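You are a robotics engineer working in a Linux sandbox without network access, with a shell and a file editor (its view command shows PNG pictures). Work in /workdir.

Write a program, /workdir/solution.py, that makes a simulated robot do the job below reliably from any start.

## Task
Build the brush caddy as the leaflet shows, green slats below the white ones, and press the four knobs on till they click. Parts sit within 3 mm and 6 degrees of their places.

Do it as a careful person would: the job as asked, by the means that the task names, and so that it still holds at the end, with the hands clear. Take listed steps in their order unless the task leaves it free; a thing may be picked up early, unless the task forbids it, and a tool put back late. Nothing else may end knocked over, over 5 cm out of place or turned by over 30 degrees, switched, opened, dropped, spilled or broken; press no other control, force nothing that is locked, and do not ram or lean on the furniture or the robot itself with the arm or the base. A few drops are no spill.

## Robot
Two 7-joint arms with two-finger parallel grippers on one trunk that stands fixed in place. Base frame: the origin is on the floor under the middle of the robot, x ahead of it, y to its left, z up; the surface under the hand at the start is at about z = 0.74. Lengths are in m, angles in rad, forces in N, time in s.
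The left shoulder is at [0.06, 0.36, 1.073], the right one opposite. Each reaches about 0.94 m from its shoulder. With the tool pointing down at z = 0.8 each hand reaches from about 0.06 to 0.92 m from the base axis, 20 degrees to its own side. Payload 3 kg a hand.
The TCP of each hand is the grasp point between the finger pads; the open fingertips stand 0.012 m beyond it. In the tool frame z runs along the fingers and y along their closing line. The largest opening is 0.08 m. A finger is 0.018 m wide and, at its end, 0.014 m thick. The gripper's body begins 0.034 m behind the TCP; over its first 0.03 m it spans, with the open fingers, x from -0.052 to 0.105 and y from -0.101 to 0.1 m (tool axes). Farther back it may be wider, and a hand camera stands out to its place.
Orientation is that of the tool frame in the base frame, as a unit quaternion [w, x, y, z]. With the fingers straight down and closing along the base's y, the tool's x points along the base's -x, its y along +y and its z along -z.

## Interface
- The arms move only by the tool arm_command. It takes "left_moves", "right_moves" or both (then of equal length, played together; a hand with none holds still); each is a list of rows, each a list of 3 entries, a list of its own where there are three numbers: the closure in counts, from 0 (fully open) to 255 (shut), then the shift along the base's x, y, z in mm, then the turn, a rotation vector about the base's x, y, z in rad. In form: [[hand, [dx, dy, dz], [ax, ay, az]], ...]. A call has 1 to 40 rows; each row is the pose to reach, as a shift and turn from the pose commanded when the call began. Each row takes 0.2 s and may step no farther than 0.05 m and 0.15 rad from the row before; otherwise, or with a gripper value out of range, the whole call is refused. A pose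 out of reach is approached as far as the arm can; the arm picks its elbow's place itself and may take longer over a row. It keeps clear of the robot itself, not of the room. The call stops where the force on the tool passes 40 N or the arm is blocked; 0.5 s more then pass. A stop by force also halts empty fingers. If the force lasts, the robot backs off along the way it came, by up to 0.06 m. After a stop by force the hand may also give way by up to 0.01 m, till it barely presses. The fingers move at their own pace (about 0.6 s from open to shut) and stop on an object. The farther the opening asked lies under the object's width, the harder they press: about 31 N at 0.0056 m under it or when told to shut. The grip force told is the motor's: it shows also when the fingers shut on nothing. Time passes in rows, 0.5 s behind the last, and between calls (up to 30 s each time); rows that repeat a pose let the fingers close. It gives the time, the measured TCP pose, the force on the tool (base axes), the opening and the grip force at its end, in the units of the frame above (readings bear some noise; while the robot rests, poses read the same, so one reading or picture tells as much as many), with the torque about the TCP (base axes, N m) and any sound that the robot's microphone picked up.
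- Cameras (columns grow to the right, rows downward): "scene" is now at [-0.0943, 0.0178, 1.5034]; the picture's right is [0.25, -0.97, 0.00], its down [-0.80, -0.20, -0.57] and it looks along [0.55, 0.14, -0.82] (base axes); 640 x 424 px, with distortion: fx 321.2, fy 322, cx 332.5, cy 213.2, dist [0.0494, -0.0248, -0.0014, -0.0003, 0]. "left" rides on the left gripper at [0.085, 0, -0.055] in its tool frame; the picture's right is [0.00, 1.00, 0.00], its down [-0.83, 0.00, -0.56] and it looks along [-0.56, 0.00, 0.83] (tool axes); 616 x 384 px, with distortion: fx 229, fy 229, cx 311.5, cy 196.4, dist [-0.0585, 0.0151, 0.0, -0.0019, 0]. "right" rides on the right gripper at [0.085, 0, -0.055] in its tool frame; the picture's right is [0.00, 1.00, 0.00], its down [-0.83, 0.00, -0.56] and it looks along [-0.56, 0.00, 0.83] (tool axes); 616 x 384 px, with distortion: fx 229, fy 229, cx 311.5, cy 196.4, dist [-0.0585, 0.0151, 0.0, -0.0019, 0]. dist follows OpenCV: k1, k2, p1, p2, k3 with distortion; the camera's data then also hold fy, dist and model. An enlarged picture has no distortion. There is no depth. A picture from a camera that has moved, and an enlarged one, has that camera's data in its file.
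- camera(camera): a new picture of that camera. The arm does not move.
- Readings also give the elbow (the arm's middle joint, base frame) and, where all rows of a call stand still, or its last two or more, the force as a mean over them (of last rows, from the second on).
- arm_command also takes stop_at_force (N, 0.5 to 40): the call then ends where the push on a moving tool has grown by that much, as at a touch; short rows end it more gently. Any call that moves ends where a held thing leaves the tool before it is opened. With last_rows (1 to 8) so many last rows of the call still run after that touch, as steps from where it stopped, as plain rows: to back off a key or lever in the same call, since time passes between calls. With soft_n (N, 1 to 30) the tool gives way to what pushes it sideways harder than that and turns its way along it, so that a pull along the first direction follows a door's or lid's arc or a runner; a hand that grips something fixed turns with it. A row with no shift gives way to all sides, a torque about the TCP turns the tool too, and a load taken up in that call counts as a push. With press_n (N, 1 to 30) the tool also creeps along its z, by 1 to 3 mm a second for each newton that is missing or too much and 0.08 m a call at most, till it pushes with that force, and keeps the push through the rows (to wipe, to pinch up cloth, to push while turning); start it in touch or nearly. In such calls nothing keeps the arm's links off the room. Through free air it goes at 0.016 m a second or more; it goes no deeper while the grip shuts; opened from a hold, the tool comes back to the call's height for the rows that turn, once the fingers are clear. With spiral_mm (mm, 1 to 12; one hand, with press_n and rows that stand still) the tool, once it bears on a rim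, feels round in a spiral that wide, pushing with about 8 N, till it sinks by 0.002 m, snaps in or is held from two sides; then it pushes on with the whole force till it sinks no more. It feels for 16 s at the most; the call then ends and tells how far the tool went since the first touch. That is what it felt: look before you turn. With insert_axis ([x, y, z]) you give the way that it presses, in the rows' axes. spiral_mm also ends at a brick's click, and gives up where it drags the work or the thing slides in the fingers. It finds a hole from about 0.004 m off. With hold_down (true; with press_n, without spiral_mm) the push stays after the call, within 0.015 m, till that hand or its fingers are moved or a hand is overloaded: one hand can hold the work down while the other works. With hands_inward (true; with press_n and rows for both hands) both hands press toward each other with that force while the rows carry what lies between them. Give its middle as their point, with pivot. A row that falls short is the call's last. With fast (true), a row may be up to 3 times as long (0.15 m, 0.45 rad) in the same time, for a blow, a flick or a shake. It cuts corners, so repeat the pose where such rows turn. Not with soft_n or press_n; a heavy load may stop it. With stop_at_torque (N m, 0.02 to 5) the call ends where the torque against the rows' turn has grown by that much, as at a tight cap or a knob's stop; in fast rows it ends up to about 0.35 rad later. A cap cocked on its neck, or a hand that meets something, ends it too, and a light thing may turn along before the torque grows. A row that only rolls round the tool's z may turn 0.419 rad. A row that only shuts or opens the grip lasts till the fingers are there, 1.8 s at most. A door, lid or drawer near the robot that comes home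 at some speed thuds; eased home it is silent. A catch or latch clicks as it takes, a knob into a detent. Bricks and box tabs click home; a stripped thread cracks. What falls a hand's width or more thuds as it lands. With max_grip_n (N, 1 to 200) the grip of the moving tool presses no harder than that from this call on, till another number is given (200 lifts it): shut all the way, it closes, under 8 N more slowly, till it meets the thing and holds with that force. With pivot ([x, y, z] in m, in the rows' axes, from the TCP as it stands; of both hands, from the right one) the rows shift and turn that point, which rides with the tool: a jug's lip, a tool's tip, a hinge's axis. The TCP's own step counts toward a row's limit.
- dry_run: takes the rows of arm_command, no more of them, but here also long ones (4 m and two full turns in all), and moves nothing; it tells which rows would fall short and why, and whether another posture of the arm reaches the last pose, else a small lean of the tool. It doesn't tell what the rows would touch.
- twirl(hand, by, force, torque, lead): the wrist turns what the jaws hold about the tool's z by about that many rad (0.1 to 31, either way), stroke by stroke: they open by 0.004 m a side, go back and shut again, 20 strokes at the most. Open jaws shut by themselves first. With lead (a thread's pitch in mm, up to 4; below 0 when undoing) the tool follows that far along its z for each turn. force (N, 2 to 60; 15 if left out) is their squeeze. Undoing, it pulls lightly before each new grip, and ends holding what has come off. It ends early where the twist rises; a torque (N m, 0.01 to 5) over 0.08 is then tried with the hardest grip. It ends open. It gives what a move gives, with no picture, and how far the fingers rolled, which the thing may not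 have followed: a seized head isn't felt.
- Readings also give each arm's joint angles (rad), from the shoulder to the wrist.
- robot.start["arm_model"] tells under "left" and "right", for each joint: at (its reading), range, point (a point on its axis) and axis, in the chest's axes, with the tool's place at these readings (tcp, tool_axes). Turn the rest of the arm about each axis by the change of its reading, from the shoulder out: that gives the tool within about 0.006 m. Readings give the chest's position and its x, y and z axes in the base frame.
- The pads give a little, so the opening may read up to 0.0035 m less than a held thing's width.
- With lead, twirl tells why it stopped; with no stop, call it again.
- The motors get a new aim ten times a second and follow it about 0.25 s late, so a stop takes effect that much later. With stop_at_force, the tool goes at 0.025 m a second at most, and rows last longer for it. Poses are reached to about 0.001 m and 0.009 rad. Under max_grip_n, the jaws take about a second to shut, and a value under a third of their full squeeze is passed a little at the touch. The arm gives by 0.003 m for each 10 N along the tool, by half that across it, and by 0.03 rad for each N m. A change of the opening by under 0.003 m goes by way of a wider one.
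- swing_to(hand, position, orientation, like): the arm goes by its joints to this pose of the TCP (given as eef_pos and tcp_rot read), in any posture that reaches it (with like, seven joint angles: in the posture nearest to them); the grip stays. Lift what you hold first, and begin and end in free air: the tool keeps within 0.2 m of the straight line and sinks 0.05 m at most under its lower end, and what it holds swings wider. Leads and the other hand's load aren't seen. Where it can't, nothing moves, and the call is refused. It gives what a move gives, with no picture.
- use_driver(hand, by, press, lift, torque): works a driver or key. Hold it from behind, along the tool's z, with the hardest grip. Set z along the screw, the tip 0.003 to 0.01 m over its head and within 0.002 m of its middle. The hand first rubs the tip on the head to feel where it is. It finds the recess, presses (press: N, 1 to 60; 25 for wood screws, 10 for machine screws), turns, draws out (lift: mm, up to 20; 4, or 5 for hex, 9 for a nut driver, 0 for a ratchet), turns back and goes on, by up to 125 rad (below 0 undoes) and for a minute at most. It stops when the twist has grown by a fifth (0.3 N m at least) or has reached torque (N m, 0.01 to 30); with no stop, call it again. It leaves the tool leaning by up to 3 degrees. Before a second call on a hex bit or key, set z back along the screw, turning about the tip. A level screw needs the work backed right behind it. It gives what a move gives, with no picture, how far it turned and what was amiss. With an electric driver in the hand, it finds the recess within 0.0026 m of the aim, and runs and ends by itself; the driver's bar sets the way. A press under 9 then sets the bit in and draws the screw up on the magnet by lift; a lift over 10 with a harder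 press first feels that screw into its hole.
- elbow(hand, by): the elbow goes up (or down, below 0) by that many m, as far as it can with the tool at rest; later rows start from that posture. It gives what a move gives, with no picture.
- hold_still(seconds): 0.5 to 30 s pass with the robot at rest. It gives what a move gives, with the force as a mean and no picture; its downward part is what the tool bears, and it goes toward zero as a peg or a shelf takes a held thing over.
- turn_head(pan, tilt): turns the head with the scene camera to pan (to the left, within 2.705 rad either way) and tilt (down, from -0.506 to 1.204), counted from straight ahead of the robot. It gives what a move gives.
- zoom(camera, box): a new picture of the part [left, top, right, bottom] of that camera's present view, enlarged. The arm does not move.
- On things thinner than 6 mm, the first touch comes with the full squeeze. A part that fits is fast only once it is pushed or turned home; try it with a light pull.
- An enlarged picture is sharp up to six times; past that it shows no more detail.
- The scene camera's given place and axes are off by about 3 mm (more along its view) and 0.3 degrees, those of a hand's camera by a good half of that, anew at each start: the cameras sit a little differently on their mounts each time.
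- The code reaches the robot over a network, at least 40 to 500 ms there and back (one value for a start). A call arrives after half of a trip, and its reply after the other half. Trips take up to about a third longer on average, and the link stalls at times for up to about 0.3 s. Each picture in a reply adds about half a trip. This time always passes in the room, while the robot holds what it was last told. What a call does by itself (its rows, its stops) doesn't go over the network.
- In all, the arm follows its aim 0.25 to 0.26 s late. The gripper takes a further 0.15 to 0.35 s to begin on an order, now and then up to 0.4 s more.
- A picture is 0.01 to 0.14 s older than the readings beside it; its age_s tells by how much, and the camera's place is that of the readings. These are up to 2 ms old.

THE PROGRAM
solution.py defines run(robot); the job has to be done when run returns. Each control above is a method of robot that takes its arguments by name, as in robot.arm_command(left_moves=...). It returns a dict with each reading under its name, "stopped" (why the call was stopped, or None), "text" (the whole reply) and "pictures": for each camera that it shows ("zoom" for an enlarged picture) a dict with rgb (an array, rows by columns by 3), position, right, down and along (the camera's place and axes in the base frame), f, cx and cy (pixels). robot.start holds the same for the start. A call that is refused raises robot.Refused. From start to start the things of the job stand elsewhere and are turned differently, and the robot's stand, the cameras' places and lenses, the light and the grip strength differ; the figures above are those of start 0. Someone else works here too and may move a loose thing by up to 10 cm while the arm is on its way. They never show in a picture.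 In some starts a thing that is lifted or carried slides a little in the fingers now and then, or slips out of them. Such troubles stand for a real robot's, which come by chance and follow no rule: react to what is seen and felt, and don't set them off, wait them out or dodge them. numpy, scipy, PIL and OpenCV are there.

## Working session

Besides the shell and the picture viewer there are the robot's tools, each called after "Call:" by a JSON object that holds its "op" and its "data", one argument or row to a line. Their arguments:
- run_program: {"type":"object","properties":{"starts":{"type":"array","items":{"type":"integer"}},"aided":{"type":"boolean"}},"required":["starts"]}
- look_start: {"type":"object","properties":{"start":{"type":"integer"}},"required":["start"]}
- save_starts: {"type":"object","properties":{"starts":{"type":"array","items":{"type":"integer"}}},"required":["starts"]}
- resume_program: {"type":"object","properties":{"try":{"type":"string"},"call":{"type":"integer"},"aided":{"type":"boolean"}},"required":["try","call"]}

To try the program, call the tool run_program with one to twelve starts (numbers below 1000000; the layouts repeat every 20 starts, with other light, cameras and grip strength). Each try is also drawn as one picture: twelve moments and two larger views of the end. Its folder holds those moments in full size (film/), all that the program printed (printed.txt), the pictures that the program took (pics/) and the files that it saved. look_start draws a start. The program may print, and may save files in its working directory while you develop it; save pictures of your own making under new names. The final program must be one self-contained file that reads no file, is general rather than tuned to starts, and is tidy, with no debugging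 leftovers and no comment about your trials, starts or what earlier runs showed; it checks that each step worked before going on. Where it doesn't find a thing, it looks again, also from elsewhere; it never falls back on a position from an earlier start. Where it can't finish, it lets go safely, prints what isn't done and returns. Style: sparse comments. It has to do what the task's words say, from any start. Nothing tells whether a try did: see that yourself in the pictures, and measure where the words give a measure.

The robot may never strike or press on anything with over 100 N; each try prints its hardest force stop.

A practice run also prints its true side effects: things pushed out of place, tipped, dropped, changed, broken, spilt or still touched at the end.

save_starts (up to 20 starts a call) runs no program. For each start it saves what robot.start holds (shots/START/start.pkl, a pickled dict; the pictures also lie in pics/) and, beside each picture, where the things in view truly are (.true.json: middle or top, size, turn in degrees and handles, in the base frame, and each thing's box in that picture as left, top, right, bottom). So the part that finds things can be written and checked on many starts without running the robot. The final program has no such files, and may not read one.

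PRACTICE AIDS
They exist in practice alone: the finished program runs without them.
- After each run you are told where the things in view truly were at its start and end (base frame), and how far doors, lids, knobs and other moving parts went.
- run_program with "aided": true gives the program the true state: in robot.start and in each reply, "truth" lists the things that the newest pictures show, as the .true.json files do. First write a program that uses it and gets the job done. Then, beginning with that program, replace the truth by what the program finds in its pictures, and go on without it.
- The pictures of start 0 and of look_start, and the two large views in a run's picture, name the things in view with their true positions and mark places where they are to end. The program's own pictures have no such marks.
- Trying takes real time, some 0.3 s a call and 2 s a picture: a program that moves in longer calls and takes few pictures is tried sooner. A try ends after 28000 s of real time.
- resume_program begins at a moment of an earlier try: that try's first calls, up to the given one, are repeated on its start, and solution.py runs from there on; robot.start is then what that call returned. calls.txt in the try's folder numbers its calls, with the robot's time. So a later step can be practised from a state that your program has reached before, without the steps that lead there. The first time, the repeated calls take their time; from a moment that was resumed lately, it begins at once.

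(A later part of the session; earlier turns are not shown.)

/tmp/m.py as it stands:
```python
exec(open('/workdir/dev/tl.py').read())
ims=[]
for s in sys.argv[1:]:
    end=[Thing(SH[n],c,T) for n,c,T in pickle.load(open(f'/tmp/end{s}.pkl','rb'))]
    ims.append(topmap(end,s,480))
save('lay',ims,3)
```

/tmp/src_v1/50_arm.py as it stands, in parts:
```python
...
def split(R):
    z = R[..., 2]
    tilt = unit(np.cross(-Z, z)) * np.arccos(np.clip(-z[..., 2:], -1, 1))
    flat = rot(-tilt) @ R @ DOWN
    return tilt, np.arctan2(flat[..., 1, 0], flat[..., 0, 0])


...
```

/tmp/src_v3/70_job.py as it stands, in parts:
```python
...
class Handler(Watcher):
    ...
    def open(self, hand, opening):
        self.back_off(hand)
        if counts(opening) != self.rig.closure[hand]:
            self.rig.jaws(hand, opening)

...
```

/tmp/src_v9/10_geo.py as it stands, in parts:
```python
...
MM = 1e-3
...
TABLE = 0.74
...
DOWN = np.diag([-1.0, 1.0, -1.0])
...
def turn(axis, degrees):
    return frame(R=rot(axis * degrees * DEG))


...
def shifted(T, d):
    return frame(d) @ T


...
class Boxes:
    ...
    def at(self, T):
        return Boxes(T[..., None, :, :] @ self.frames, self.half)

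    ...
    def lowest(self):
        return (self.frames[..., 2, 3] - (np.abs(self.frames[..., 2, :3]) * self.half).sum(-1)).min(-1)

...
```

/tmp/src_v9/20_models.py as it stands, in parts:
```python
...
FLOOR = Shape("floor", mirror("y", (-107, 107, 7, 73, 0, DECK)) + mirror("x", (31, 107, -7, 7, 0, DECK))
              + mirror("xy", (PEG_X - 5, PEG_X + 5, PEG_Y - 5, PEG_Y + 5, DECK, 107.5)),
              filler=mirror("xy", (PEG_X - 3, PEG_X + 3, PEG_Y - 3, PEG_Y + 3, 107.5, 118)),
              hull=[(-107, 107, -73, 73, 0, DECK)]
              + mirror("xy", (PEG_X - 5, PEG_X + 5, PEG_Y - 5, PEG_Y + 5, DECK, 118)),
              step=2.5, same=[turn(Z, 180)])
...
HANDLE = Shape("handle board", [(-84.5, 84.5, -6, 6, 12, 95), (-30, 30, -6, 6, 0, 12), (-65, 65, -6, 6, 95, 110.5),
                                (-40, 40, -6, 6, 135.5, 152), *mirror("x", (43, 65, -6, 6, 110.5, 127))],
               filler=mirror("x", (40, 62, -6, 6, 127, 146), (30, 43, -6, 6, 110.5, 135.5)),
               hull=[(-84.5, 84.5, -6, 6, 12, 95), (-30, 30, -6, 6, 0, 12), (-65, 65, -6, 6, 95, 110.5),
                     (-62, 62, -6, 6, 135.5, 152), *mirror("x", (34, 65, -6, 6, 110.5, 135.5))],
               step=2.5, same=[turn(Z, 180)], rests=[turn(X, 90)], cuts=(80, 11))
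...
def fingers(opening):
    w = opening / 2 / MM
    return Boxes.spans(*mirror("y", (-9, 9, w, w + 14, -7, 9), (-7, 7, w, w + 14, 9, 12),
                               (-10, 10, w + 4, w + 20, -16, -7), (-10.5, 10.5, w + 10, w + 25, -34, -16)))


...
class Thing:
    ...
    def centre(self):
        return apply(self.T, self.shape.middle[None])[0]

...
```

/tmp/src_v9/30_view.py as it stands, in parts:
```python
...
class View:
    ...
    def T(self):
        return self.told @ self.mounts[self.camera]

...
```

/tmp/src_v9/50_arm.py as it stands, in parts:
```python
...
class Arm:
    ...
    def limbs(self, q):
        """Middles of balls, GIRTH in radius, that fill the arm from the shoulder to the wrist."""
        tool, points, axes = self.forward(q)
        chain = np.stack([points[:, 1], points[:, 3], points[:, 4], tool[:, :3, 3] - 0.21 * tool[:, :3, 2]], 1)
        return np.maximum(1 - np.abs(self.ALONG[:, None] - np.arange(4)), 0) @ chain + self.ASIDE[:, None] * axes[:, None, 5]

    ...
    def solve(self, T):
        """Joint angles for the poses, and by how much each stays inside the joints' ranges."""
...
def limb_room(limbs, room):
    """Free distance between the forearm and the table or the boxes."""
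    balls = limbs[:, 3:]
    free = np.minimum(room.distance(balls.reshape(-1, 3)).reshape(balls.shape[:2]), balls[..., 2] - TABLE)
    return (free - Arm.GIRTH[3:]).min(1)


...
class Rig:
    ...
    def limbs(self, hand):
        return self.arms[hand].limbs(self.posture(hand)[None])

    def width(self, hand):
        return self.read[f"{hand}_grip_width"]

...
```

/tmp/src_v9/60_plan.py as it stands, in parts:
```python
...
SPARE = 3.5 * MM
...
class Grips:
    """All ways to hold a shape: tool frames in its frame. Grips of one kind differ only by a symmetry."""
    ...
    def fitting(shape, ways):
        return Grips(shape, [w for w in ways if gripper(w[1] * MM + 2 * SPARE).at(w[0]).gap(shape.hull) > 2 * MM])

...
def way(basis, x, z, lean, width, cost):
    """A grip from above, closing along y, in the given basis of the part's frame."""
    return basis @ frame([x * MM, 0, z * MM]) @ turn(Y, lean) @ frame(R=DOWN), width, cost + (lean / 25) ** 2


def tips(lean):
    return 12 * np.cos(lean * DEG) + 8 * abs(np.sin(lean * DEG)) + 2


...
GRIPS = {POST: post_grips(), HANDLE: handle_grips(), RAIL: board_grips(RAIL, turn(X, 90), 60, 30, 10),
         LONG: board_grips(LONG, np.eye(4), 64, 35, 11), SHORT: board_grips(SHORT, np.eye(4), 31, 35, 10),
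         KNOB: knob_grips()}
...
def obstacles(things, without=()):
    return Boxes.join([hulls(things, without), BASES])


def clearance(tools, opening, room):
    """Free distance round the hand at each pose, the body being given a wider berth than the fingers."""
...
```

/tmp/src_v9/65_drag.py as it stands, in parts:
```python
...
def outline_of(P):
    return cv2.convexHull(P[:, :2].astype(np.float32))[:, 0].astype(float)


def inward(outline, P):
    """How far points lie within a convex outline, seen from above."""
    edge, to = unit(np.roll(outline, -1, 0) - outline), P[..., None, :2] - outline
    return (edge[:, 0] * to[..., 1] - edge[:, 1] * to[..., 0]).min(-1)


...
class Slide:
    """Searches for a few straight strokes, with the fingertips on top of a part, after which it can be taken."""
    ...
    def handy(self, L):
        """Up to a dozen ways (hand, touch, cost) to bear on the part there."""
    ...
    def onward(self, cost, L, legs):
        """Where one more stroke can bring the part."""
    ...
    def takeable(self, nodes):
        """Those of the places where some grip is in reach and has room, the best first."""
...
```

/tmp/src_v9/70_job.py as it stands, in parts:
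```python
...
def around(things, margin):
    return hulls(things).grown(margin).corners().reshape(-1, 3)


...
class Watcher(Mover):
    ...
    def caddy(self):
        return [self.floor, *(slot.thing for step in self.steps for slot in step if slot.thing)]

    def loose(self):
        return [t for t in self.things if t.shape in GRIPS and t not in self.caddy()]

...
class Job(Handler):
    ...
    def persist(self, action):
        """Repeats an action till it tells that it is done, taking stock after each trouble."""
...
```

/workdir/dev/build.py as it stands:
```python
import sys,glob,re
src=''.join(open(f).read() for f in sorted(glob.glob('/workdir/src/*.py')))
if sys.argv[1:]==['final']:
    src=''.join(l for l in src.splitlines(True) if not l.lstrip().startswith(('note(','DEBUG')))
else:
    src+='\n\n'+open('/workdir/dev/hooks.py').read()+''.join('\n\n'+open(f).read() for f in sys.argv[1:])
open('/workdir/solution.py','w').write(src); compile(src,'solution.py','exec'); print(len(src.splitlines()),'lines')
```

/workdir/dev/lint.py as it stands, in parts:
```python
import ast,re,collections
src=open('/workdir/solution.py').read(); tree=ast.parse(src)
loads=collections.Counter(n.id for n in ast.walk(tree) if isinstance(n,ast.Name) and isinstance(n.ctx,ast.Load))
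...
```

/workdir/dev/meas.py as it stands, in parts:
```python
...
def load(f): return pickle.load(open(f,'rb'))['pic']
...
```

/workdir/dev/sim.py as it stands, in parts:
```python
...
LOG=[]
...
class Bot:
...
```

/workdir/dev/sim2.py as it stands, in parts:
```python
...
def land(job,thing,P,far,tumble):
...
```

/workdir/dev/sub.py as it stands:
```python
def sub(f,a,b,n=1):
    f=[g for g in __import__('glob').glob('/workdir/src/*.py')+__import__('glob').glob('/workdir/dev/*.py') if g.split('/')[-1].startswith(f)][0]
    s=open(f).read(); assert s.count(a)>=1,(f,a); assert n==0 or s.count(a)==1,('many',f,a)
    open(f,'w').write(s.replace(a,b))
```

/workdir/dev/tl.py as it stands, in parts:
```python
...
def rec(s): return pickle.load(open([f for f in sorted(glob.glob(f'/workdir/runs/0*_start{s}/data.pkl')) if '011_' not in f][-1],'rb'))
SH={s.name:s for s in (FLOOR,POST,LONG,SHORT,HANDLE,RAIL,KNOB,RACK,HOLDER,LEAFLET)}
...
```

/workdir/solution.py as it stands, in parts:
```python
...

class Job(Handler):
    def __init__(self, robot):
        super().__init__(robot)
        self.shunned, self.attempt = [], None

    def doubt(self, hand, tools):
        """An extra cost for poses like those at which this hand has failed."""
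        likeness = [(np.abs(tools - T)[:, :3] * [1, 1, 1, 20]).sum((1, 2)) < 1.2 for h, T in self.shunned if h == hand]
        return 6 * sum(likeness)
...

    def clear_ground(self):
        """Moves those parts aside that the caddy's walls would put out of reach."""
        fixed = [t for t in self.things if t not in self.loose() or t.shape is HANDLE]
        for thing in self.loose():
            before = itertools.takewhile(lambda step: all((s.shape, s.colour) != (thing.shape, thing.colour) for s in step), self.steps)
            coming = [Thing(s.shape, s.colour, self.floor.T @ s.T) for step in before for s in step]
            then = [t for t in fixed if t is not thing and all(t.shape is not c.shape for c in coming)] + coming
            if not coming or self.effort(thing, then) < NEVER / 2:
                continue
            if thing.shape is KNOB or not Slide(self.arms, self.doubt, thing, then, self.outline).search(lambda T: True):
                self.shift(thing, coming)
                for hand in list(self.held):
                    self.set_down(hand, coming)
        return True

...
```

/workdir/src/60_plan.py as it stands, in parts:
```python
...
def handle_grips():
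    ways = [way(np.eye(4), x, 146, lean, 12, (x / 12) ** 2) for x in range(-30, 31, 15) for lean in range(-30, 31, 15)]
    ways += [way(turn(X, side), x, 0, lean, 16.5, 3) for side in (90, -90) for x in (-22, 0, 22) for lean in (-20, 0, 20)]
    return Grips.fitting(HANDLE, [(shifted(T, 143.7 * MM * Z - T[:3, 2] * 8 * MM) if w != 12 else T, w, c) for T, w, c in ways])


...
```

```bash
cd /workdir; cat src/30_view.py | head -230
```

```text
# ---------------------------------------------------------------- pictures

def lookup(image, uv):
    """Bilinear samples of an image at pixel positions (..., 2)."""
    flat = np.ascontiguousarray(uv, np.float32).reshape(-1, 2)
    padded = np.pad(flat, ((0, -len(flat) % 1024 or 1024), (0, 0))).reshape(-1, 1024, 2)
    out = cv2.remap(image, padded, None, cv2.INTER_LINEAR, borderMode=cv2.BORDER_REPLICATE)
    return out.reshape((-1,) + image.shape[2:])[:len(flat)].reshape(uv.shape[:-1] + image.shape[2:])


class View:
    """An undistorted picture with its camera, a map for each colour and what of the robot is in the way."""

    def __init__(self, picture, camera, mounts, screen):
        self.camera, self.mounts, self.screen = camera, mounts, screen
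        axes = np.column_stack([picture[k] for k in ("right", "down", "along")])
        self.told = frame(picture["position"], Rotation.from_matrix(axes).as_matrix())
        self.f, self.c = picture["f"], np.array([picture["cx"], picture["cy"]])
        self.image = cv2.GaussianBlur(picture["rgb"].astype(np.float32), (0, 0), 0.7)
        self.size = np.array(self.image.shape[1::-1])
        self.colours = self.classify()

    @property
    def T(self):
        return self.told @ self.mounts[self.camera]

    def classify(self):
        some = self.image[::4, ::4].reshape(-1, 3) + 1
        grey = some[(some.min(1) > 0.72 * some.max(1)) & (some.max(1) > 30) & (some.max(1) < 150)]
        cast = np.median(grey / grey.mean(1, keepdims=True), 0) if len(grey) > 300 else np.ones(3)
        r, g, b = cv2.split((self.image / cast).astype(np.float32))

        def tint(excess, level, low, high):
            strongest = cv2.dilate(excess, np.ones((5, 5), np.uint8))
            return ramp(excess / (level + 15), low, high) * ramp(excess / np.maximum(strongest, 1), 0.25, 0.55)

        green = tint(g - np.maximum(r, b), g, 0.06, 0.14)
        wood = tint(r - b, r, 0.15, 0.25) * ramp((r - g) / (r + 15), 0.02, 0.06)
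        light = (r + g + b) / 3
        small = cv2.resize(light, None, fx=0.25, fy=0.25, interpolation=cv2.INTER_AREA)
        span = int(np.clip(0.07 * self.f / max(self.told[2, 3] - TABLE, 0.1) / 4, 7, 60)) | 1
        ground = cv2.morphologyEx(small, cv2.MORPH_OPEN, np.ones((span, span), np.uint8))
        ground = cv2.resize(cv2.blur(ground, (3, 3)), light.shape[::-1])
        tinted = ramp(np.maximum(g - np.maximum(r, b) - 0.06 * g, r - b - 0.16 * r), 0, 12)
        white = (1 - tinted) * ramp(light - ground, 30, 60) * ramp(light, 85, 115) * tint(light - ground, 0, 0, 1)
        card = cv2.morphologyEx(np.clip(ramp(light, 90, 120) + green + wood, 0, 1), cv2.MORPH_CLOSE, np.ones((5, 5), np.uint8))
        return dict(green=green, wood=wood, white=white, card=card, shade=np.clip(1 - green - wood, 0, 1),
                    bare=np.clip(1 - green - wood - white, 0, 1))

    def project(self, P):
        T = self.T
        Q = (P - T[:3, 3]) @ T[:3, :3]
        depth = np.maximum(Q[..., 2], 1e-3)
        return self.c + self.f * Q[..., :2] / depth[..., None], depth

    def within(self, uv, border=2):
        return ((uv > border) & (uv < self.size - 1 - border)).all(-1)

    def shows(self, P, others):
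        keep = self.within(self.project(P)[0])
        keep[keep] = ~Boxes.join([self.screen, others]).hide(P[keep], self.T[:3, 3])
        return keep

    def eye(self, thing):
        return apply(inv(thing.T), self.T[None, :3, 3])[0]

    def edges(self, thing, others):
        P, D, out, outline = thing.shape.edges_from(self.eye(thing))
        R = thing.T[:3, :3].T
        P, D, out = apply(thing.T, P), D @ R, out @ R
        keep = self.shows(P + 0.3 * MM * out, others)
        return P[keep], D[keep], out[keep], outline[keep]

    def faces(self, thing, others):
        P, N, area = thing.shape.faces_from(self.eye(thing))
        P = apply(thing.T, P)
        if thing.colour == "white":  # its shaded sides are as grey as the table
            area = area * (0.15 + 0.85 * ramp(N @ thing.T[2, :3], 0, 0.7))
        keep = self.shows(P, others)
        return P[keep], area[keep]

    def normals(self, P, D, out):
        uv, depth = self.project(P)
        along = unit(self.project(P + D * MM)[0] - uv)
        normal = along[:, ::-1] * [1, -1]
        normal *= np.sign(((self.project(P + out * MM)[0] - uv) * normal).sum(1, keepdims=True))
        return uv, depth, along, normal

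    def match(self, thing, others, reach):
        """For each visible edge point: how far outward the picture's edge lies, and how clear it is."""
        P, D, out, outline = self.edges(thing, others)
        if not len(P):
            return None
        uv, depth, along, normal = self.normals(P, D, out)
        scale = self.f / depth
        spread = np.maximum(reach * scale, 1.0)[:, None]
        n = int(min(2 * spread.max(), 40)) + 4
        steps = np.arange(-n, n + 1.0)
        line = uv[:, None] + steps[:, None] * normal[:, None]
        colour = sum(lookup(self.image, line + k * along[:, None]) for k in (-1.5, 0, 1.5)) / 3
        own = lookup(self.colours[thing.colour], line)
        slope = np.linalg.norm(colour[:, 4:-2] - colour[:, 2:-4], axis=2)
        level = colour[:, 3:-3].mean(2) + 40
        inner, outer = own[:, :-6], own[:, 6:]
        if thing.colour == "white":
            inner = np.maximum(inner, 0.5 * (colour[:, :-6].mean(2) > colour[:, 6:].mean(2)))
        fitting = np.where(outline[:, None], (0.1 + inner) * (1.3 - outer), 0.1 + 0.5 * np.minimum(inner, outer))
        left, here, right = slope[:, :-2], slope[:, 1:-1], slope[:, 2:]
        clear = (ramp(slope / level, 0.02, 0.5) ** 0.5 * fitting)[:, 1:-1] * ((here >= left) & (here > right))
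        steps = steps[4:-4]
        best = (clear * np.exp(-0.5 * (steps / spread) ** 2) * (np.abs(steps) < 2.5 * spread)).argmax(1)
        pick = np.arange(len(P)), best
        bend = np.minimum(left[pick] - 2 * here[pick] + right[pick], -1e-6)
        offset = steps[best] + np.clip(0.5 * (left[pick] - right[pick]) / bend, -0.5, 0.5)
        T = self.T
        pull = np.column_stack([normal, -((uv - self.c) * normal).sum(1) / self.f]) @ T[:3, :3].T
        return dict(P=P, pull=pull, miss=offset / scale, clear=np.minimum(clear[pick], 1) * (best > 0),
                    pixel=1 / scale, outline=outline)


# ---------------------------------------------------------------- fitting models to pictures

FLAT = (0, 1, 5)
WIDE, TIGHT = (4, 2.5, 1.5, 0.8, 0.5), (1.2, 0.8, 0.5)


def nearest(views, P):
    """The few views that show a point best."""
    showing = [v for v in views if v.within(v.project(P)[0], 10)]
    return sorted(showing, key=lambda v: np.linalg.norm(v.told[:3, 3] - P) / v.f)[:6]


def lever(m, origin, axes):
    """Change of each edge's miss with a shift and turn about the origin, in the given axes."""
    return np.hstack([m["pull"] @ axes, np.cross(m["P"] - origin, m["pull"]) @ axes])


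def trust(m, reach):
    noise = 0.25 * MM + 0.4 * m["pixel"]
    width = np.maximum(reach, 1.2 * noise)
    return m["clear"] * np.where(m["outline"], 1, 0.4) / (1 + (m["miss"] / width) ** 2) ** 2 / noise ** 2


def matches(views, group, things, reach):
    for thing in group:
        others = hulls(things, [thing]) if len(group) == 1 else Boxes.join(
            [t.shape.body.at(t.T) if t in group else t.hull() for t in things if t is not thing])
        for view in views:
            m = view.match(thing, others, reach)
            if m:
                yield view, m


def refine(views, group, things, axes, loose, reaches=WIDE):
    """Moves the group as one body onto the pictures' edges. loose: how far it may be off along each of the axes."""
    origin, total = group[0].centre(), np.zeros(6)
    prior = np.diag(1 / np.maximum(loose, 1e-6) ** 2)
    for reach in np.array(reaches) * MM:
        found = [m for _, m in matches(views, group, things, reach)]
        if not found:
            return
        m = {k: np.concatenate([f[k] for f in found]) for k in found[0]}
        J, miss, step = lever(m, origin, axes), m["miss"], np.zeros(6)
        for share in (1.5, 1, 0.7, 0.5):
            w = trust(dict(m, miss=miss - J @ step), reach * share) / 4
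            step = np.linalg.solve(J.T * w @ J + prior, J.T @ (w * miss) - prior @ total)
        total += step
        basis = frame(origin, axes)
        for thing in group:
            thing.T = basis @ nudge(step) @ inv(basis) @ thing.T
        origin = origin + axes @ step[:3]


def hits(m, slack):
    return (np.abs(m["miss"]) < slack + 0.6 * m["pixel"]) * ramp(m["clear"], 0.03, 0.15)


def sightings(views, thing, things, slack=0.5 * MM):
    return np.concatenate([[0], *(hits(m, slack) for _, m in matches(views, [thing], things, slack))])


def agreement(views, thing, things):
    """Share of the thing's expected edges that is seen."""
    return sightings(views, thing, things).mean()


def best_fit(views, thing, things, axes, loose, tries):
    """Fits from each (pose, reaches, handicap) and keeps the fit that agrees best with the pictures; tells how well."""
    fits = []
    for T, reaches, handicap in tries:
        thing.T = T
        refine(views, [thing], things, axes, loose, reaches)
        share = agreement(views, thing, things)
        fits.append((share - handicap, share, thing.T))
    _, share, thing.T = max(fits, key=lambda fit: fit[0])
    return share


def support(views, group, things, axes, free, slack=0.7 * MM):
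    """Share of the expected edges that is seen, in the worst-supported direction, and share of the right colour."""
    found = [m for _, m in matches(views, group, things, slack)]
    if not found:
        return 0.0, 0.0
    m = {k: np.concatenate([f[k] for f in found]) for k in found[0]}
    J = lever(m, group[0].centre(), axes)[:, free]
    J = J / np.where(np.array(free) > 2, group[0].shape.radius, 1)
    w = np.where(m["outline"], 1, 0.3)
    edges = eigh(J.T * (w * hits(m, slack)) @ J, J.T * w @ J + 0.3 * np.eye(len(free)), eigvals_only=True)[0]
    good = total = 1e-12
    for thing, view in itertools.product(group, views):
        P, area = view.faces(thing, hulls(things, [thing]))
        own, grey = (lookup(view.colours[c], view.project(P)[0]) for c in (thing.colour, "shade"))
        good += area @ np.maximum(own, 0.55 * grey * (thing.colour == "white"))  # in a shadow white looks grey
        total += area.sum()
    return edges, good / (total + 20 * MM ** 2)


def find_grooves(views, post, things):
    """Gives a post's model the quarter turn at which the most of its edges are seen and the fewest missed."""
    start, rated = post.T, []
    for yaw in range(0, 360, 90):
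        post.T = start @ turn(Z, yaw)
        rated.append(((2 * sightings(views, post, things) - 1 + 0.03 * (yaw == 0)).sum(), post.T))
    post.T = max(rated, key=lambda r: r[0])[1]


def calibrate(views, floor, things, mounts):
    """Corrects how the cameras sit on their mounts, from views of the caddy's floor."""
    names = sorted({v.camera for v in views})
```

```bash
cat /tmp/bash_jobs.1000/0a1905c95da0/stdout; cd /workdir; python3 dev/build.py final; python3 dev/lint.py; grep -nE 'note\(|sys\.|traceback|open\(|pickle' solution.py; awk 'length>135' solution.py | wc -l; grep -n '#' solution.py | cut -c1-150
```

```text
47
2114 GAVE UP there is no way to take a handle board t=1236 cpu=92 inject 5 trouble 11 meet 5 drag 12 down 0 shove 0 oor 0
2122 GAVE UP there is no way to take a knob t=1773 cpu=165 inject 5 trouble 12 meet 8 drag 1 down 1 shove 0 oor 0
2129 GAVE UP there is no way to take a handle board t=1505 cpu=306 inject 7 trouble 13 meet 10 drag 13 down 1 shove 0 oor 0
40 DONE t=1231 tr 0 meet 7 drag 3 down 0;41 DONE t=1124 tr 0 meet 5 drag 0 down 0;42 DONE t=1111 tr 0 meet 5 drag 0 down 0;43 DONE t=1148 tr 0 meet 5 drag 1 down 0;44 DONE t=1215 tr 0 meet 8 drag 1 down 0;45 DONE t=1276 tr 0 meet 6 drag 4 down 0;46 DONE t=1109 tr 0 meet 5 drag 0 down 0;47 DONE t=1139 tr 0 meet 5 drag 0 down 1;48 DONE t=1143 tr 0 meet 6 drag 0 down 0;49 DONE t=1217 tr 0 meet 6 drag 1 down 1;50 DONE t=1116 tr 0 meet 5 drag 1 down 0;51 DONE t=1157 tr 0 meet 5 drag 1 down 0;52 DONE t=1216 tr 0 meet 6 drag 2 down 0;53 DONE t=1080 tr 0 meet 4 drag 1 down 0;54 DONE t=1063 tr 0 meet 4 drag 0 down 0;55 DONE t=1168 tr 0 meet 5 drag 1 down 0;56 DONE t=1213 tr 0 meet 7 drag 1 down 0;57 DONE t=1144 tr 0 meet 6 drag 1 down 0;58 DONE t=1222 tr 0 meet 8 drag 0 down 0;59 DONE t=1188 tr 0 meet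 5 drag 3 down 0;2422 lines
undefined []
unused def run
long lines 0 comments 18
[]
2
25:# ---------------------------------------------------------------- geometry
161:# ---------------------------------------------------------------- models (sizes in mm)
350:# ---------------------------------------------------------------- pictures
426:        if thing.colour == "white":  # its shaded sides are as grey as the table
470:# ---------------------------------------------------------------- fitting models to pictures
562:        good += area @ np.maximum(own, 0.55 * grey * (thing.colour == "white"))  # in a shadow white looks grey
598:# ---------------------------------------------------------------- finding things
740:# ---------------------------------------------------------------- finding a part that lies anyhow
897:# ---------------------------------------------------------------- arms
924:    SWIVEL = np.array([0, 0, 0, 0, 0, 0, 0.12])  # the wrist's turn that the elbow can make up for
1055:        miss = (self.pose(hand) - path[-1])[:3, 3]  # half of a slow move's miss is chance and must not be corrected
1110:# ---------------------------------------------------------------- grips and plans
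1392:# ---------------------------------------------------------------- sliding a part out of a tight spot
1517:# ---------------------------------------------------------------- moving about
1657:        legs = legs or self.route(hand, goal, BASES.grown(-0.05))  # the arm itself keeps clear of these
1712:# ---------------------------------------------------------------- keeping track of things
1929:# ---------------------------------------------------------------- handling parts
2193:# ---------------------------------------------------------------- the job
```

```bash
cd /workdir; export OMP_NUM_THREADS=1; G='INJECT|found|DRAG|SHIFT|SET DOWN|TROUBLE|SHOVE'; for s in 2114 2122 2129; do grep -E "$G" /tmp/sim$s.txt | cut -c1-150 | grep -B7 -m1 'no way'; echo; done; python3 /tmp/m.py 2114 2122 2129
```

```text
  329.3   found post [0.41 0.01 0.78] [0. 0. 1.]
 1006.2 INJECT handle board
 1007.2 TROUBLE the handle board slipped out of the left hand 
 1046.2   found handle board [0.81 0.32 0.75] [0. 1. 0.]
 1046.2 DRAG handle board [0.81 0.32 0.75] None
 1046.2 SHIFT handle board [0.81 0.32 0.75] 1000000.00
 1046.2 DRAG handle board [0.81 0.32 0.75] None
 1046.2 TROUBLE there is no way to take a handle board 

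 1384.0 INJECT knob
 1385.0 TROUBLE the knob slipped out of the right hand 
 1424.6   found knob [0.48 0.06 0.75] [-1.  0.  0.]
 1443.2 SHIFT knob [ 0.9  -0.23  0.75] 1000000.00
 1443.2 SHIFT knob [0.48 0.06 0.75] 1000000.00
 1465.7 SET DOWN knob [0.43 0.12 0.75]
 1542.6 SHIFT knob [ 0.9  -0.23  0.75] 1000000.00
 1542.6 TROUBLE there is no way to take a knob 

 1160.8 DRAG white long slat [0.49 0.12 0.75] (np.float64(5.63258211781976), [('right', array([0.48, 0.14]))])
 1277.0 INJECT handle board
 1278.0 TROUBLE the handle board slipped out of the left hand 
 1314.2   found handle board [0.51 0.45 0.75] [0. 1. 0.]
 1314.2 DRAG handle board [0.51 0.45 0.75] None
 1314.2 SHIFT handle board [0.51 0.45 0.75] 1000000.00
 1314.2 DRAG handle board [0.51 0.45 0.75] None
 1314.2 TROUBLE there is no way to take a handle board 
```

View /workdir/pics/lay.png

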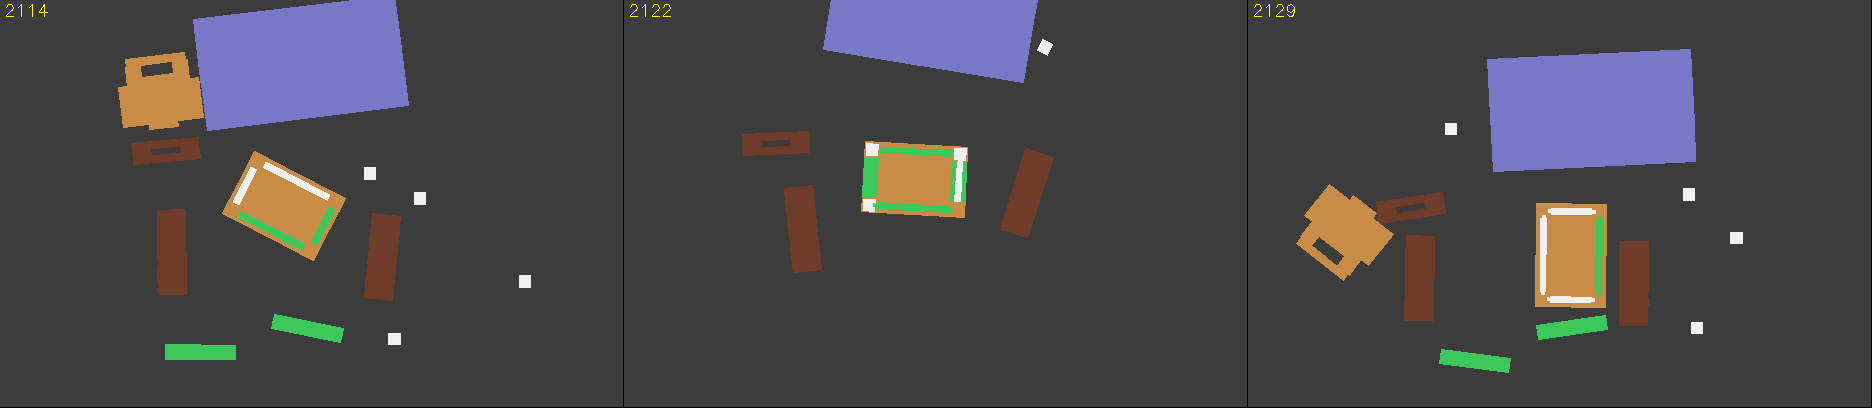

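```bash
cd /workdir; export OMP_NUM_THREADS=1; cat > /tmp/t.py <<'EOF'
import sys
exec(open('/workdir/dev/sim.py').read().split("if __name__")[0])
for N in (2129,2114):
    S=N%20+40; t0=time.time(); BOT=Bot(rec(S)['start']); job=Job(BOT); BOT.arms=job.arms
    job.things=[Thing(SH[n],c,T) for n,c,T in pickle.load(open(f'/tmp/end{N}.pkl','rb'))]
    job.floor=next(t for t in job.things if t.shape is FLOOR); job.outline=outline_of(around(load(S),0))
    k=[t for t in job.things if t.shape is HANDLE][0]; print(k.T[:3],inward(job.outline,k.centre()))
    g=GRIPS[HANDLE]; room=obstacles(job.things,[k]); tools=k.T@g.T
    for i in np.flatnonzero(tools[:,2,2]<-0.9):
        q,play=job.arms['left'].solve(tools[i][None])
        print(i,tools[i,:3,3],round(float(clearance(tools[i],g.width[i]+2*SPARE,room))/MM,1),play,q[0],limb_room(job.arms['left'].limbs(q),room),fingers(0.023).at(tools[i]).lowest()-TABLE) if play>-1 or i%3==0 else 0
    sl=Slide(job.arms,job.doubt,k,job.things,job.outline); print(sl.least,len(sl.grips),len(sl.handy(sl.start)))
    n=list(sl.onward(0,sl.start,[])); print(len(n),len(sl.takeable(n)) if n else 0)
EOF
python3 /tmp/t.py
```

```text
[[-0.62  0.   -0.79  0.57]
 [-0.79 -0.    0.62  0.41]
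 [ 0.    1.    0.    0.75]] -0.056133413970939926
31 [0.47 0.51 0.75] 10.0 [0.02] [-0.35  0.43 -0.    2.54 -0.    0.17 -2.59] [0.08] 0.002000000000000113
32 [0.47 0.51 0.75] -1000.0 [-0.45] [ 0.18  0.55 -0.38  2.67  0.16 -0.3  -2.52] [0.08] -0.00015291148642326835
33 [0.46 0.5  0.75] -1000.0 [0.47] [-0.41  0.46  0.04  2.39  0.27  0.62 -2.85] [0.09] -0.00015291148642326835
34 [0.46 0.5  0.75] 10.0 [-0.01] [-0.33  0.41 -0.    2.6  -0.    0.14 -2.56] [0.07] 0.002000000000000113
35 [0.46 0.49 0.75] -1000.0 [-0.47] [ 0.25  0.54 -0.42  2.72  0.13 -0.32 -2.45] [0.07] -0.00015291148642326835
36 [0.45 0.48 0.75] -1000.0 [0.43] [-0.39  0.43  0.05  2.45  0.3   0.58 -2.86] [0.08] -0.00015291148642326835
37 [0.45 0.48 0.75] 10.0 [-0.05] [-0.3   0.39 -0.    2.65 -0.    0.1  -2.53] [0.07] 0.002000000000000113
62 [0.45 0.48 0.75] 10.0 [-0.05] [-0.3   0.39  0.    2.65  0.    0.1   0.61] [0.07] 0.002000000000000113
63 [0.45 0.48 0.75] -1000.0 [0.43] [-0.39  0.43  0.05  2.45  0.3   0.58  0.29] [0.08] -0.00015291148642326835
64 [0.46 0.49 0.75] -1000.0 [-0.47] [ 0.25  0.54 -0.42  2.72  0.13 -0.32  0.69] [0.07] -0.00015291148642326835
65 [0.46 0.5  0.75] 10.0 [-0.02] [-0.33  0.41  0.    2.6   0.    0.13  0.58] [0.07] 0.002000000000000113
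66 [0.46 0.5  0.75] -1000.0 [0.47] [-0.41  0.46  0.04  2.39  0.27  0.62  0.29] [0.09] -0.00015291148642326835
67 [0.47 0.51 0.75] -1000.0 [-0.45] [ 0.18  0.55 -0.38  2.67  0.16 -0.3   0.62] [0.08] -0.00015291148642326835
68 [0.47 0.51 0.75] 10.0 [0.02] [-0.35  0.43  0.    2.54  0.    0.17  0.55] [0.08] 0.002000000000000113
0.0003821818566158365 40 12
82 82
[[-0.12 -0.    0.99  0.73]
 [ 0.99 -0.    0.12  0.31]
 [ 0.    1.    0.    0.75]] 0.006153031985786692
33 [0.88 0.32 0.75] -1000.0 [-1.] [ 0.16  1.35 -0.11  0.69 -0.24  1.18  1.92] [-0.05] -0.00015291148642326835
36 [0.87 0.34 0.75] -1000.0 [-1.] [ 0.13  1.35 -0.11  0.7  -0.24  1.17  1.9 ] [-0.03] -0.00015291148642326835
63 [0.87 0.34 0.75] -1000.0 [-1.] [ 0.13  1.35 -0.11  0.7  -0.24  1.17 -1.25] [-0.03] -0.00015291148642326835
66 [0.88 0.32 0.75] -1000.0 [-1.] [ 0.16  1.35 -0.11  0.69 -0.24  1.18 -1.22] [-0.05] -0.00015291148642326835
0.0029215555686946813 40 11
8 0
```

```bash
cd /workdir; export OMP_NUM_THREADS=1; cat > /tmp/p.py <<'EOF'
exec(open('/workdir/dev/sub.py').read())
sub('60','''    ways += [way(turn(X, side), x, 0, lean, 16.5, 3) for side in (90, -90) for x in (-22, 0, 22) for lean in (-20, 0, 20)]
    return Grips.fitting(HANDLE, [(shifted(T, 143.7 * MM * Z - T[:3, 2] * 8 * MM) if w != 12 else T, w, c) for T, w, c in ways])
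''','''    ways += [way(shifted(turn(X, side), 143.7 * MM * Z), x, tips(lean) - 6, lean, 16.5, 3)
             for side in (90, -90) for x in (-22, 0, 22) for lean in range(-30, 31, 15)]
    return Grips.fitting(HANDLE, ways)
''')
EOF
python3 /tmp/p.py; cat > /tmp/t.py <<'EOF'
# a fallen handle at random places, with everything before it built
import sys; AR=sys.argv[1:]; sys.argv=sys.argv[:1]
exec(open('/workdir/dev/sim2.py').read().split("_swing=")[0])
for N in map(int,AR):
    S=N%20+40; rng=np.random.default_rng(N); t0=time.time(); LOG.clear(); ROUTES=[]; BOT=Bot(rec(S)['start']); job=Job(BOT); BOT.arms=job.arms
    job.things=load(S); job.floor=next(t for t in job.things if t.shape is FLOOR); job.site=job.floor.T; job.outline=outline_of(around(job.things,0))
    for step in job.steps[:3]:
        for slot in step:
            slot.thing=next(t for t in job.loose() if (t.shape,t.colour)==(slot.shape,slot.colour)); slot.thing.T=job.floor.T@slot.T
    k=next(t for t in job.things if t.shape is HANDLE); k.T=land(job,k,k.centre(),0.1,True); c=k.centre()
    try: job.persist(functools.partial(job.advance,len(job.caddy())+1)); end='DONE'
    except Trouble as e: end='GAVE UP '+str(e)
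    except Exception: end=traceback.format_exc()[-200:]
    n=lambda w:sum(w in l for l in LOG); pickle.dump([(t.shape.name,t.colour,t.T) for t in job.things],open(f'/tmp/end{N}.pkl','wb'))
    print(N,end,c[:2],f"cpu={time.time()-t0:.0f} tr {n('TROUBLE')} meet {n('meeting')} drag {n('DRAG')} down {n('SET DOWN')}",flush=True)
EOF
cp /tmp/t.py dev/sim4.py; timeout 560 python3 dev/sim4.py $(seq 3000 3019) | grep -v Taking > /tmp/a.txt & timeout 560 python3 dev/sim4.py $(seq 3020 3039) | grep -v Taking > /tmp/b.txt; wait; cat /tmp/a.txt /tmp/b.txt
```

```text
3000 DONE [0.67 0.46] cpu=3 tr 0 meet 1 drag 0 down 0
3001 DONE [0.84 0.37] cpu=4 tr 0 meet 1 drag 0 down 0
3002 DONE [0.81 0.32] cpu=3 tr 0 meet 1 drag 0 down 0
3003 DONE [0.75 0.4 ] cpu=3 tr 0 meet 1 drag 0 down 0
3004 DONE [0.7  0.26] cpu=7 tr 1 meet 2 drag 0 down 1
3005 DONE [0.69 0.39] cpu=3 tr 0 meet 1 drag 0 down 0
3006 DONE [0.73 0.34] cpu=3 tr 0 meet 1 drag 0 down 0
3007 DONE [0.49 0.53] cpu=3 tr 0 meet 1 drag 0 down 0
3008 DONE [0.51 0.51] cpu=3 tr 0 meet 1 drag 0 down 0
3009 DONE [0.69 0.31] cpu=3 tr 0 meet 1 drag 0 down 0
3010 DONE [0.79 0.24] cpu=3 tr 0 meet 1 drag 0 down 0
3011 DONE [0.77 0.43] cpu=4 tr 0 meet 1 drag 0 down 0
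3012 DONE [0.79 0.38] cpu=4 tr 0 meet 1 drag 0 down 0
3013 DONE [0.75 0.38] cpu=3 tr 0 meet 1 drag 0 down 0
3014 GAVE UP there is no way to take a handle board [0.82 0.37] cpu=86 tr 7 meet 0 drag 14 down 0
3015 DONE [0.79 0.34] cpu=3 tr 0 meet 1 drag 0 down 0
3016 DONE [0.75 0.22] cpu=3 tr 0 meet 1 drag 0 down 0
3017 DONE [0.66 0.37] cpu=4 tr 0 meet 1 drag 0 down 0
3018 DONE [0.88 0.35] cpu=3 tr 0 meet 1 drag 0 down 0
3019 DONE [0.73 0.42] cpu=4 tr 0 meet 1 drag 0 down 0
3020 DONE [0.65 0.46] cpu=3 tr 0 meet 1 drag 0 down 0
3021 DONE [0.83 0.41] cpu=3 tr 0 meet 1 drag 0 down 0
3022 DONE [0.84 0.37] cpu=13 tr 0 meet 1 drag 1 down 0
3023 DONE [0.63 0.18] cpu=2 tr 0 meet 1 drag 0 down 0
3024 DONE [0.69 0.3 ] cpu=4 tr 0 meet 1 drag 0 down 0
3025 DONE [0.66 0.28] cpu=4 tr 0 meet 1 drag 0 down 0
3026 DONE [0.73 0.33] cpu=5 tr 0 meet 1 drag 0 down 0
3027 DONE [0.71 0.49] cpu=4 tr 0 meet 1 drag 0 down 0
3028 DONE [0.46 0.5 ] cpu=4 tr 0 meet 1 drag 0 down 0
3029 DONE [0.71 0.32] cpu=4 tr 0 meet 1 drag 0 down 0
3030 DONE [0.76 0.28] cpu=4 tr 0 meet 1 drag 0 down 0
3031 DONE [0.77 0.38] cpu=3 tr 0 meet 1 drag 0 down 0
3032 DONE [0.78 0.4 ] cpu=5 tr 0 meet 1 drag 0 down 0
3033 DONE [0.77 0.35] cpu=5 tr 0 meet 1 drag 0 down 0
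3034 DONE [0.8  0.37] cpu=3 tr 0 meet 1 drag 0 down 0
3035 DONE [0.78 0.31] cpu=3 tr 0 meet 1 drag 0 down 0
3036 DONE [0.75 0.22] cpu=7 tr 1 meet 2 drag 0 down 1
3037 DONE [0.68 0.37] cpu=18 tr 3 meet 4 drag 0 down 3
3038 GAVE UP there is no way to take a handle board [0.85 0.33] cpu=43 tr 7 meet 0 drag 14 down 0
3039 DONE [0.73 0.46] cpu=4 tr 0 meet 1 drag 0 down 0
```

```bash
cd /workdir; export OMP_NUM_THREADS=1; cp -r src /tmp/src_v10; python3 dev/build.py final; python3 dev/lint.py; python3 - <<'EOF'
s=open('/workdir/solution.py').read()
print(s.count('\n\n\n\n')); print(s[s.index('class Job'):s.index('    def clear_ground')])
EOF
```

```text
2423 lines
undefined []
unused def run
long lines 0 comments 18
[]
0
class Job(Handler):
    def __init__(self, robot):
        super().__init__(robot)
        self.shunned, self.attempt = [], None

    def doubt(self, hand, tools):
        """An extra cost for poses like those at which this hand has failed."""
        likeness = [(np.abs(tools - T)[:, :3] * [1, 1, 1, 20]).sum((1, 2)) < 1.2 for h, T in self.shunned if h == hand]
        return 6 * sum(likeness)

    def seatings(self, grips, slots):
        return [Seating(self.arms, grips, slot, self.floor, self.unheld(), self.doubt) for slot in slots if slot.shape is grips.shape]

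    def starts(self, parts, things):
        return [(t, hand, cost + self.doubt(hand, t.T @ GRIPS[t.shape].T))
                for t in parts for hand, cost in pick_costs(self.arms, t, things).items()]

    def plan(self, parts, things, seatings):
        return cheapest(self.arms, seatings[0].grips, self.starts(parts, things), seatings, things)

    def go_on(self, slots):
        """The next action with the part in hand."""
        (hand, (thing, G)), = self.held.items()
        grips = GRIPS[thing.shape].besides(inv(G))
        start = np.where(np.arange(len(grips.T)), NEVER, 0)
        slots = [slot for slot in slots if slot.colour == thing.colour and not self.strays()]
        plan = cheapest(self.arms, grips, [(thing, hand, start)], self.seatings(grips, slots), self.things)
        if not plan:
            return self.put_aside(hand)
        _, chain, _, seating = plan
        self.attempt = chain[-1][0], self.floor.T @ seating.slot.T @ grips.T[seating.grip_like(*chain[-1])]
        if len(chain) > 1:
            self.hand_over(hand, grips.T[chain[1][1]], grips.width[chain[1][1]])
        else:
            self.seat(hand, seating)

    def put_aside(self, hand, coming=()):
        """Sets the part down where it is handiest for a new grip."""
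        thing, things = self.held[hand][0], [*self.unheld(), *coming]
        seatings = self.seatings(GRIPS[thing.shape], [slot for slot in self.open_slots() if slot.colour == thing.colour])

        def onward(T):
            parts = [Thing(thing.shape, thing.colour, T)]
            plan = seatings and self.plan(parts, things, seatings)
            return (plan[0] if plan else NEVER + min(cost.min() for _, _, cost in self.starts(parts, things))) // 3

        self.set_down(hand, coming, onward)

    def fetch(self, slots):
        """Takes the handiest part for one of the slots, or else makes one handy."""
        kinds = {slot.shape: [t for t in self.loose() if (t.shape, t.colour) == (slot.shape, slot.colour)] for slot in slots}
        seatings = {shape: self.seatings(GRIPS[shape], slots) for shape in kinds}
        for shape, parts in kinds.items():
            if plan := self.plan(parts, self.things, seatings[shape]):
                return self.take(plan[2], *plan[1][0])

        def handy(thing, things):
            return self.plan([thing], things, seatings[thing.shape])

        def beside(some, within=0.02):
            return [t for t in self.loose() if t not in parts and t.hull().gap(hulls(some), 0.1) < within]

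        def cramped(floor, things):
            ways = [Seating(self.arms, GRIPS[slot.shape], slot, floor, things, self.doubt) for slot in slots]
            return min(cost.min() for seating in ways for cost in seating.cost.values())

        now = cramped(self.floor, self.things)
        if now > 10 and self.shove(lambda floor, things: cramped(floor, things) < min(now - 3, 14)):
            return
        if now > NEVER / 2:
            raise Trouble(f"no hand gets to the place of the {slots[0]}")
        parts = list(itertools.chain(*kinds.values()))
        above = [t for t in self.loose() if any(covers(t, part) for part in parts)]
        perched = [t for t in parts if perches(t, self.things)]
        if not (any(self.slide(t, handy) for t in parts if t not in perched) or any(map(self.shift, beside(perched) + parts + above))
                or self.shove(lambda _, things: any(self.effort(t, things) < 12 for t in parts))
                or any(map(self.shift, beside(parts) + [t for t in beside(parts, 0.06) if t.shape is HANDLE]))):
            raise Trouble(f"there is no way to take a {slots[0]}")

    def take(self, thing, hand, k):
        grips = GRIPS[thing.shape]
        self.attempt = hand, thing.T @ grips.T[k]
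        self.pick(hand, thing, grips.T[k], grips.width[k])

    def slide(self, thing, good, coming=()):
        """Drags a part to a place that is good, if there is one."""
        others = [t for t in [*self.things, *coming] if t is not thing]
        if thing.shape is KNOB:
            return False
        slide = Slide(self.arms, self.doubt, thing, self.things, self.outline, coming)
        found = slide.search(lambda T: good(Thing(thing.shape, thing.colour, T), others))
        if found:
            hand, touch, _ = found[1][0]
            self.attempt = hand, slide.start @ touch
            self.drag(thing, slide.part, found[1])
        return bool(found)

    def lifting(self, thing, things):
        """The thing as it is to be gripped, a knob counting as a ball, with the better hand and its cost by grip."""
        taken = Thing(KNOB, thing.colour, frame(thing.T[:3, 3])) if thing.shape is KNOB else thing
        return min(self.starts([taken], [t for t in things if t is not thing]), key=lambda start: start[2].min())

    def effort(self, thing, things):
        return self.lifting(thing, things)[2].min()

    def shift(self, thing, coming=()):
        """Takes a part by any grip, or else drags it to where it can be taken; tells whether either is possible."""
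        _, hand, cost = min(self.starts([thing], self.things), key=lambda start: start[2].min())
        if cost.min() < NEVER / 2:
            self.take(thing, hand, cost.argmin())
            return True
        if thing.shape is KNOB:
            return self.pluck(thing, coming)
        return self.slide(thing, lambda t, things: self.effort(t, things) < NEVER / 2, coming)

    def pluck(self, knob, coming):
        """Moves a knob that lies awry to a roomier place, holding it like a ball; tells whether that is possible."""
        ball, hand, cost = self.lifting(knob, self.things)
        if cost.min() > NEVER / 2:
            return False
        self.attempt = hand, ball.T @ GRIPS[KNOB].T[cost.argmin()]
        self.pick(hand, knob, inv(knob.T) @ self.attempt[1], 23.5 * MM)
        if self.held:
            self.put_aside(hand, coming)
        return True

    def shove(self, good):
        """Draws the caddy a little aside to a place that is good, if there is one."""
        caddy, rest = self.caddy(), [t for t in self.things if t not in self.caddy()]
        starts = [start for start in self.starts(caddy[1:], self.things) if start[2].min() < NEVER / 2]
        least = min(hulls(caddy).gap(obstacles(rest)) - 0.5 * MM, 4 * MM)
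        for far, way in itertools.product((0.02, 0.03, 0.04), circle(1, 0, 16) / MM) if starts else ():
            path = frame(np.outer(np.linspace(0, far, 9), way))
            moved = [Thing(t.shape, t.colour, path[-1] @ t.T) for t in caddy]
            if (apart(moved[0].T, self.site)[0] < 0.043 and hulls(caddy).at(path).gap(obstacles(rest)).min() > least
                    and good(moved[0], rest + moved)):
                part, hand, cost = min(starts, key=lambda start: start[2].min())
                self.tow(hand, part, cost.argmin(), path[-1])
                return True
        return False
```

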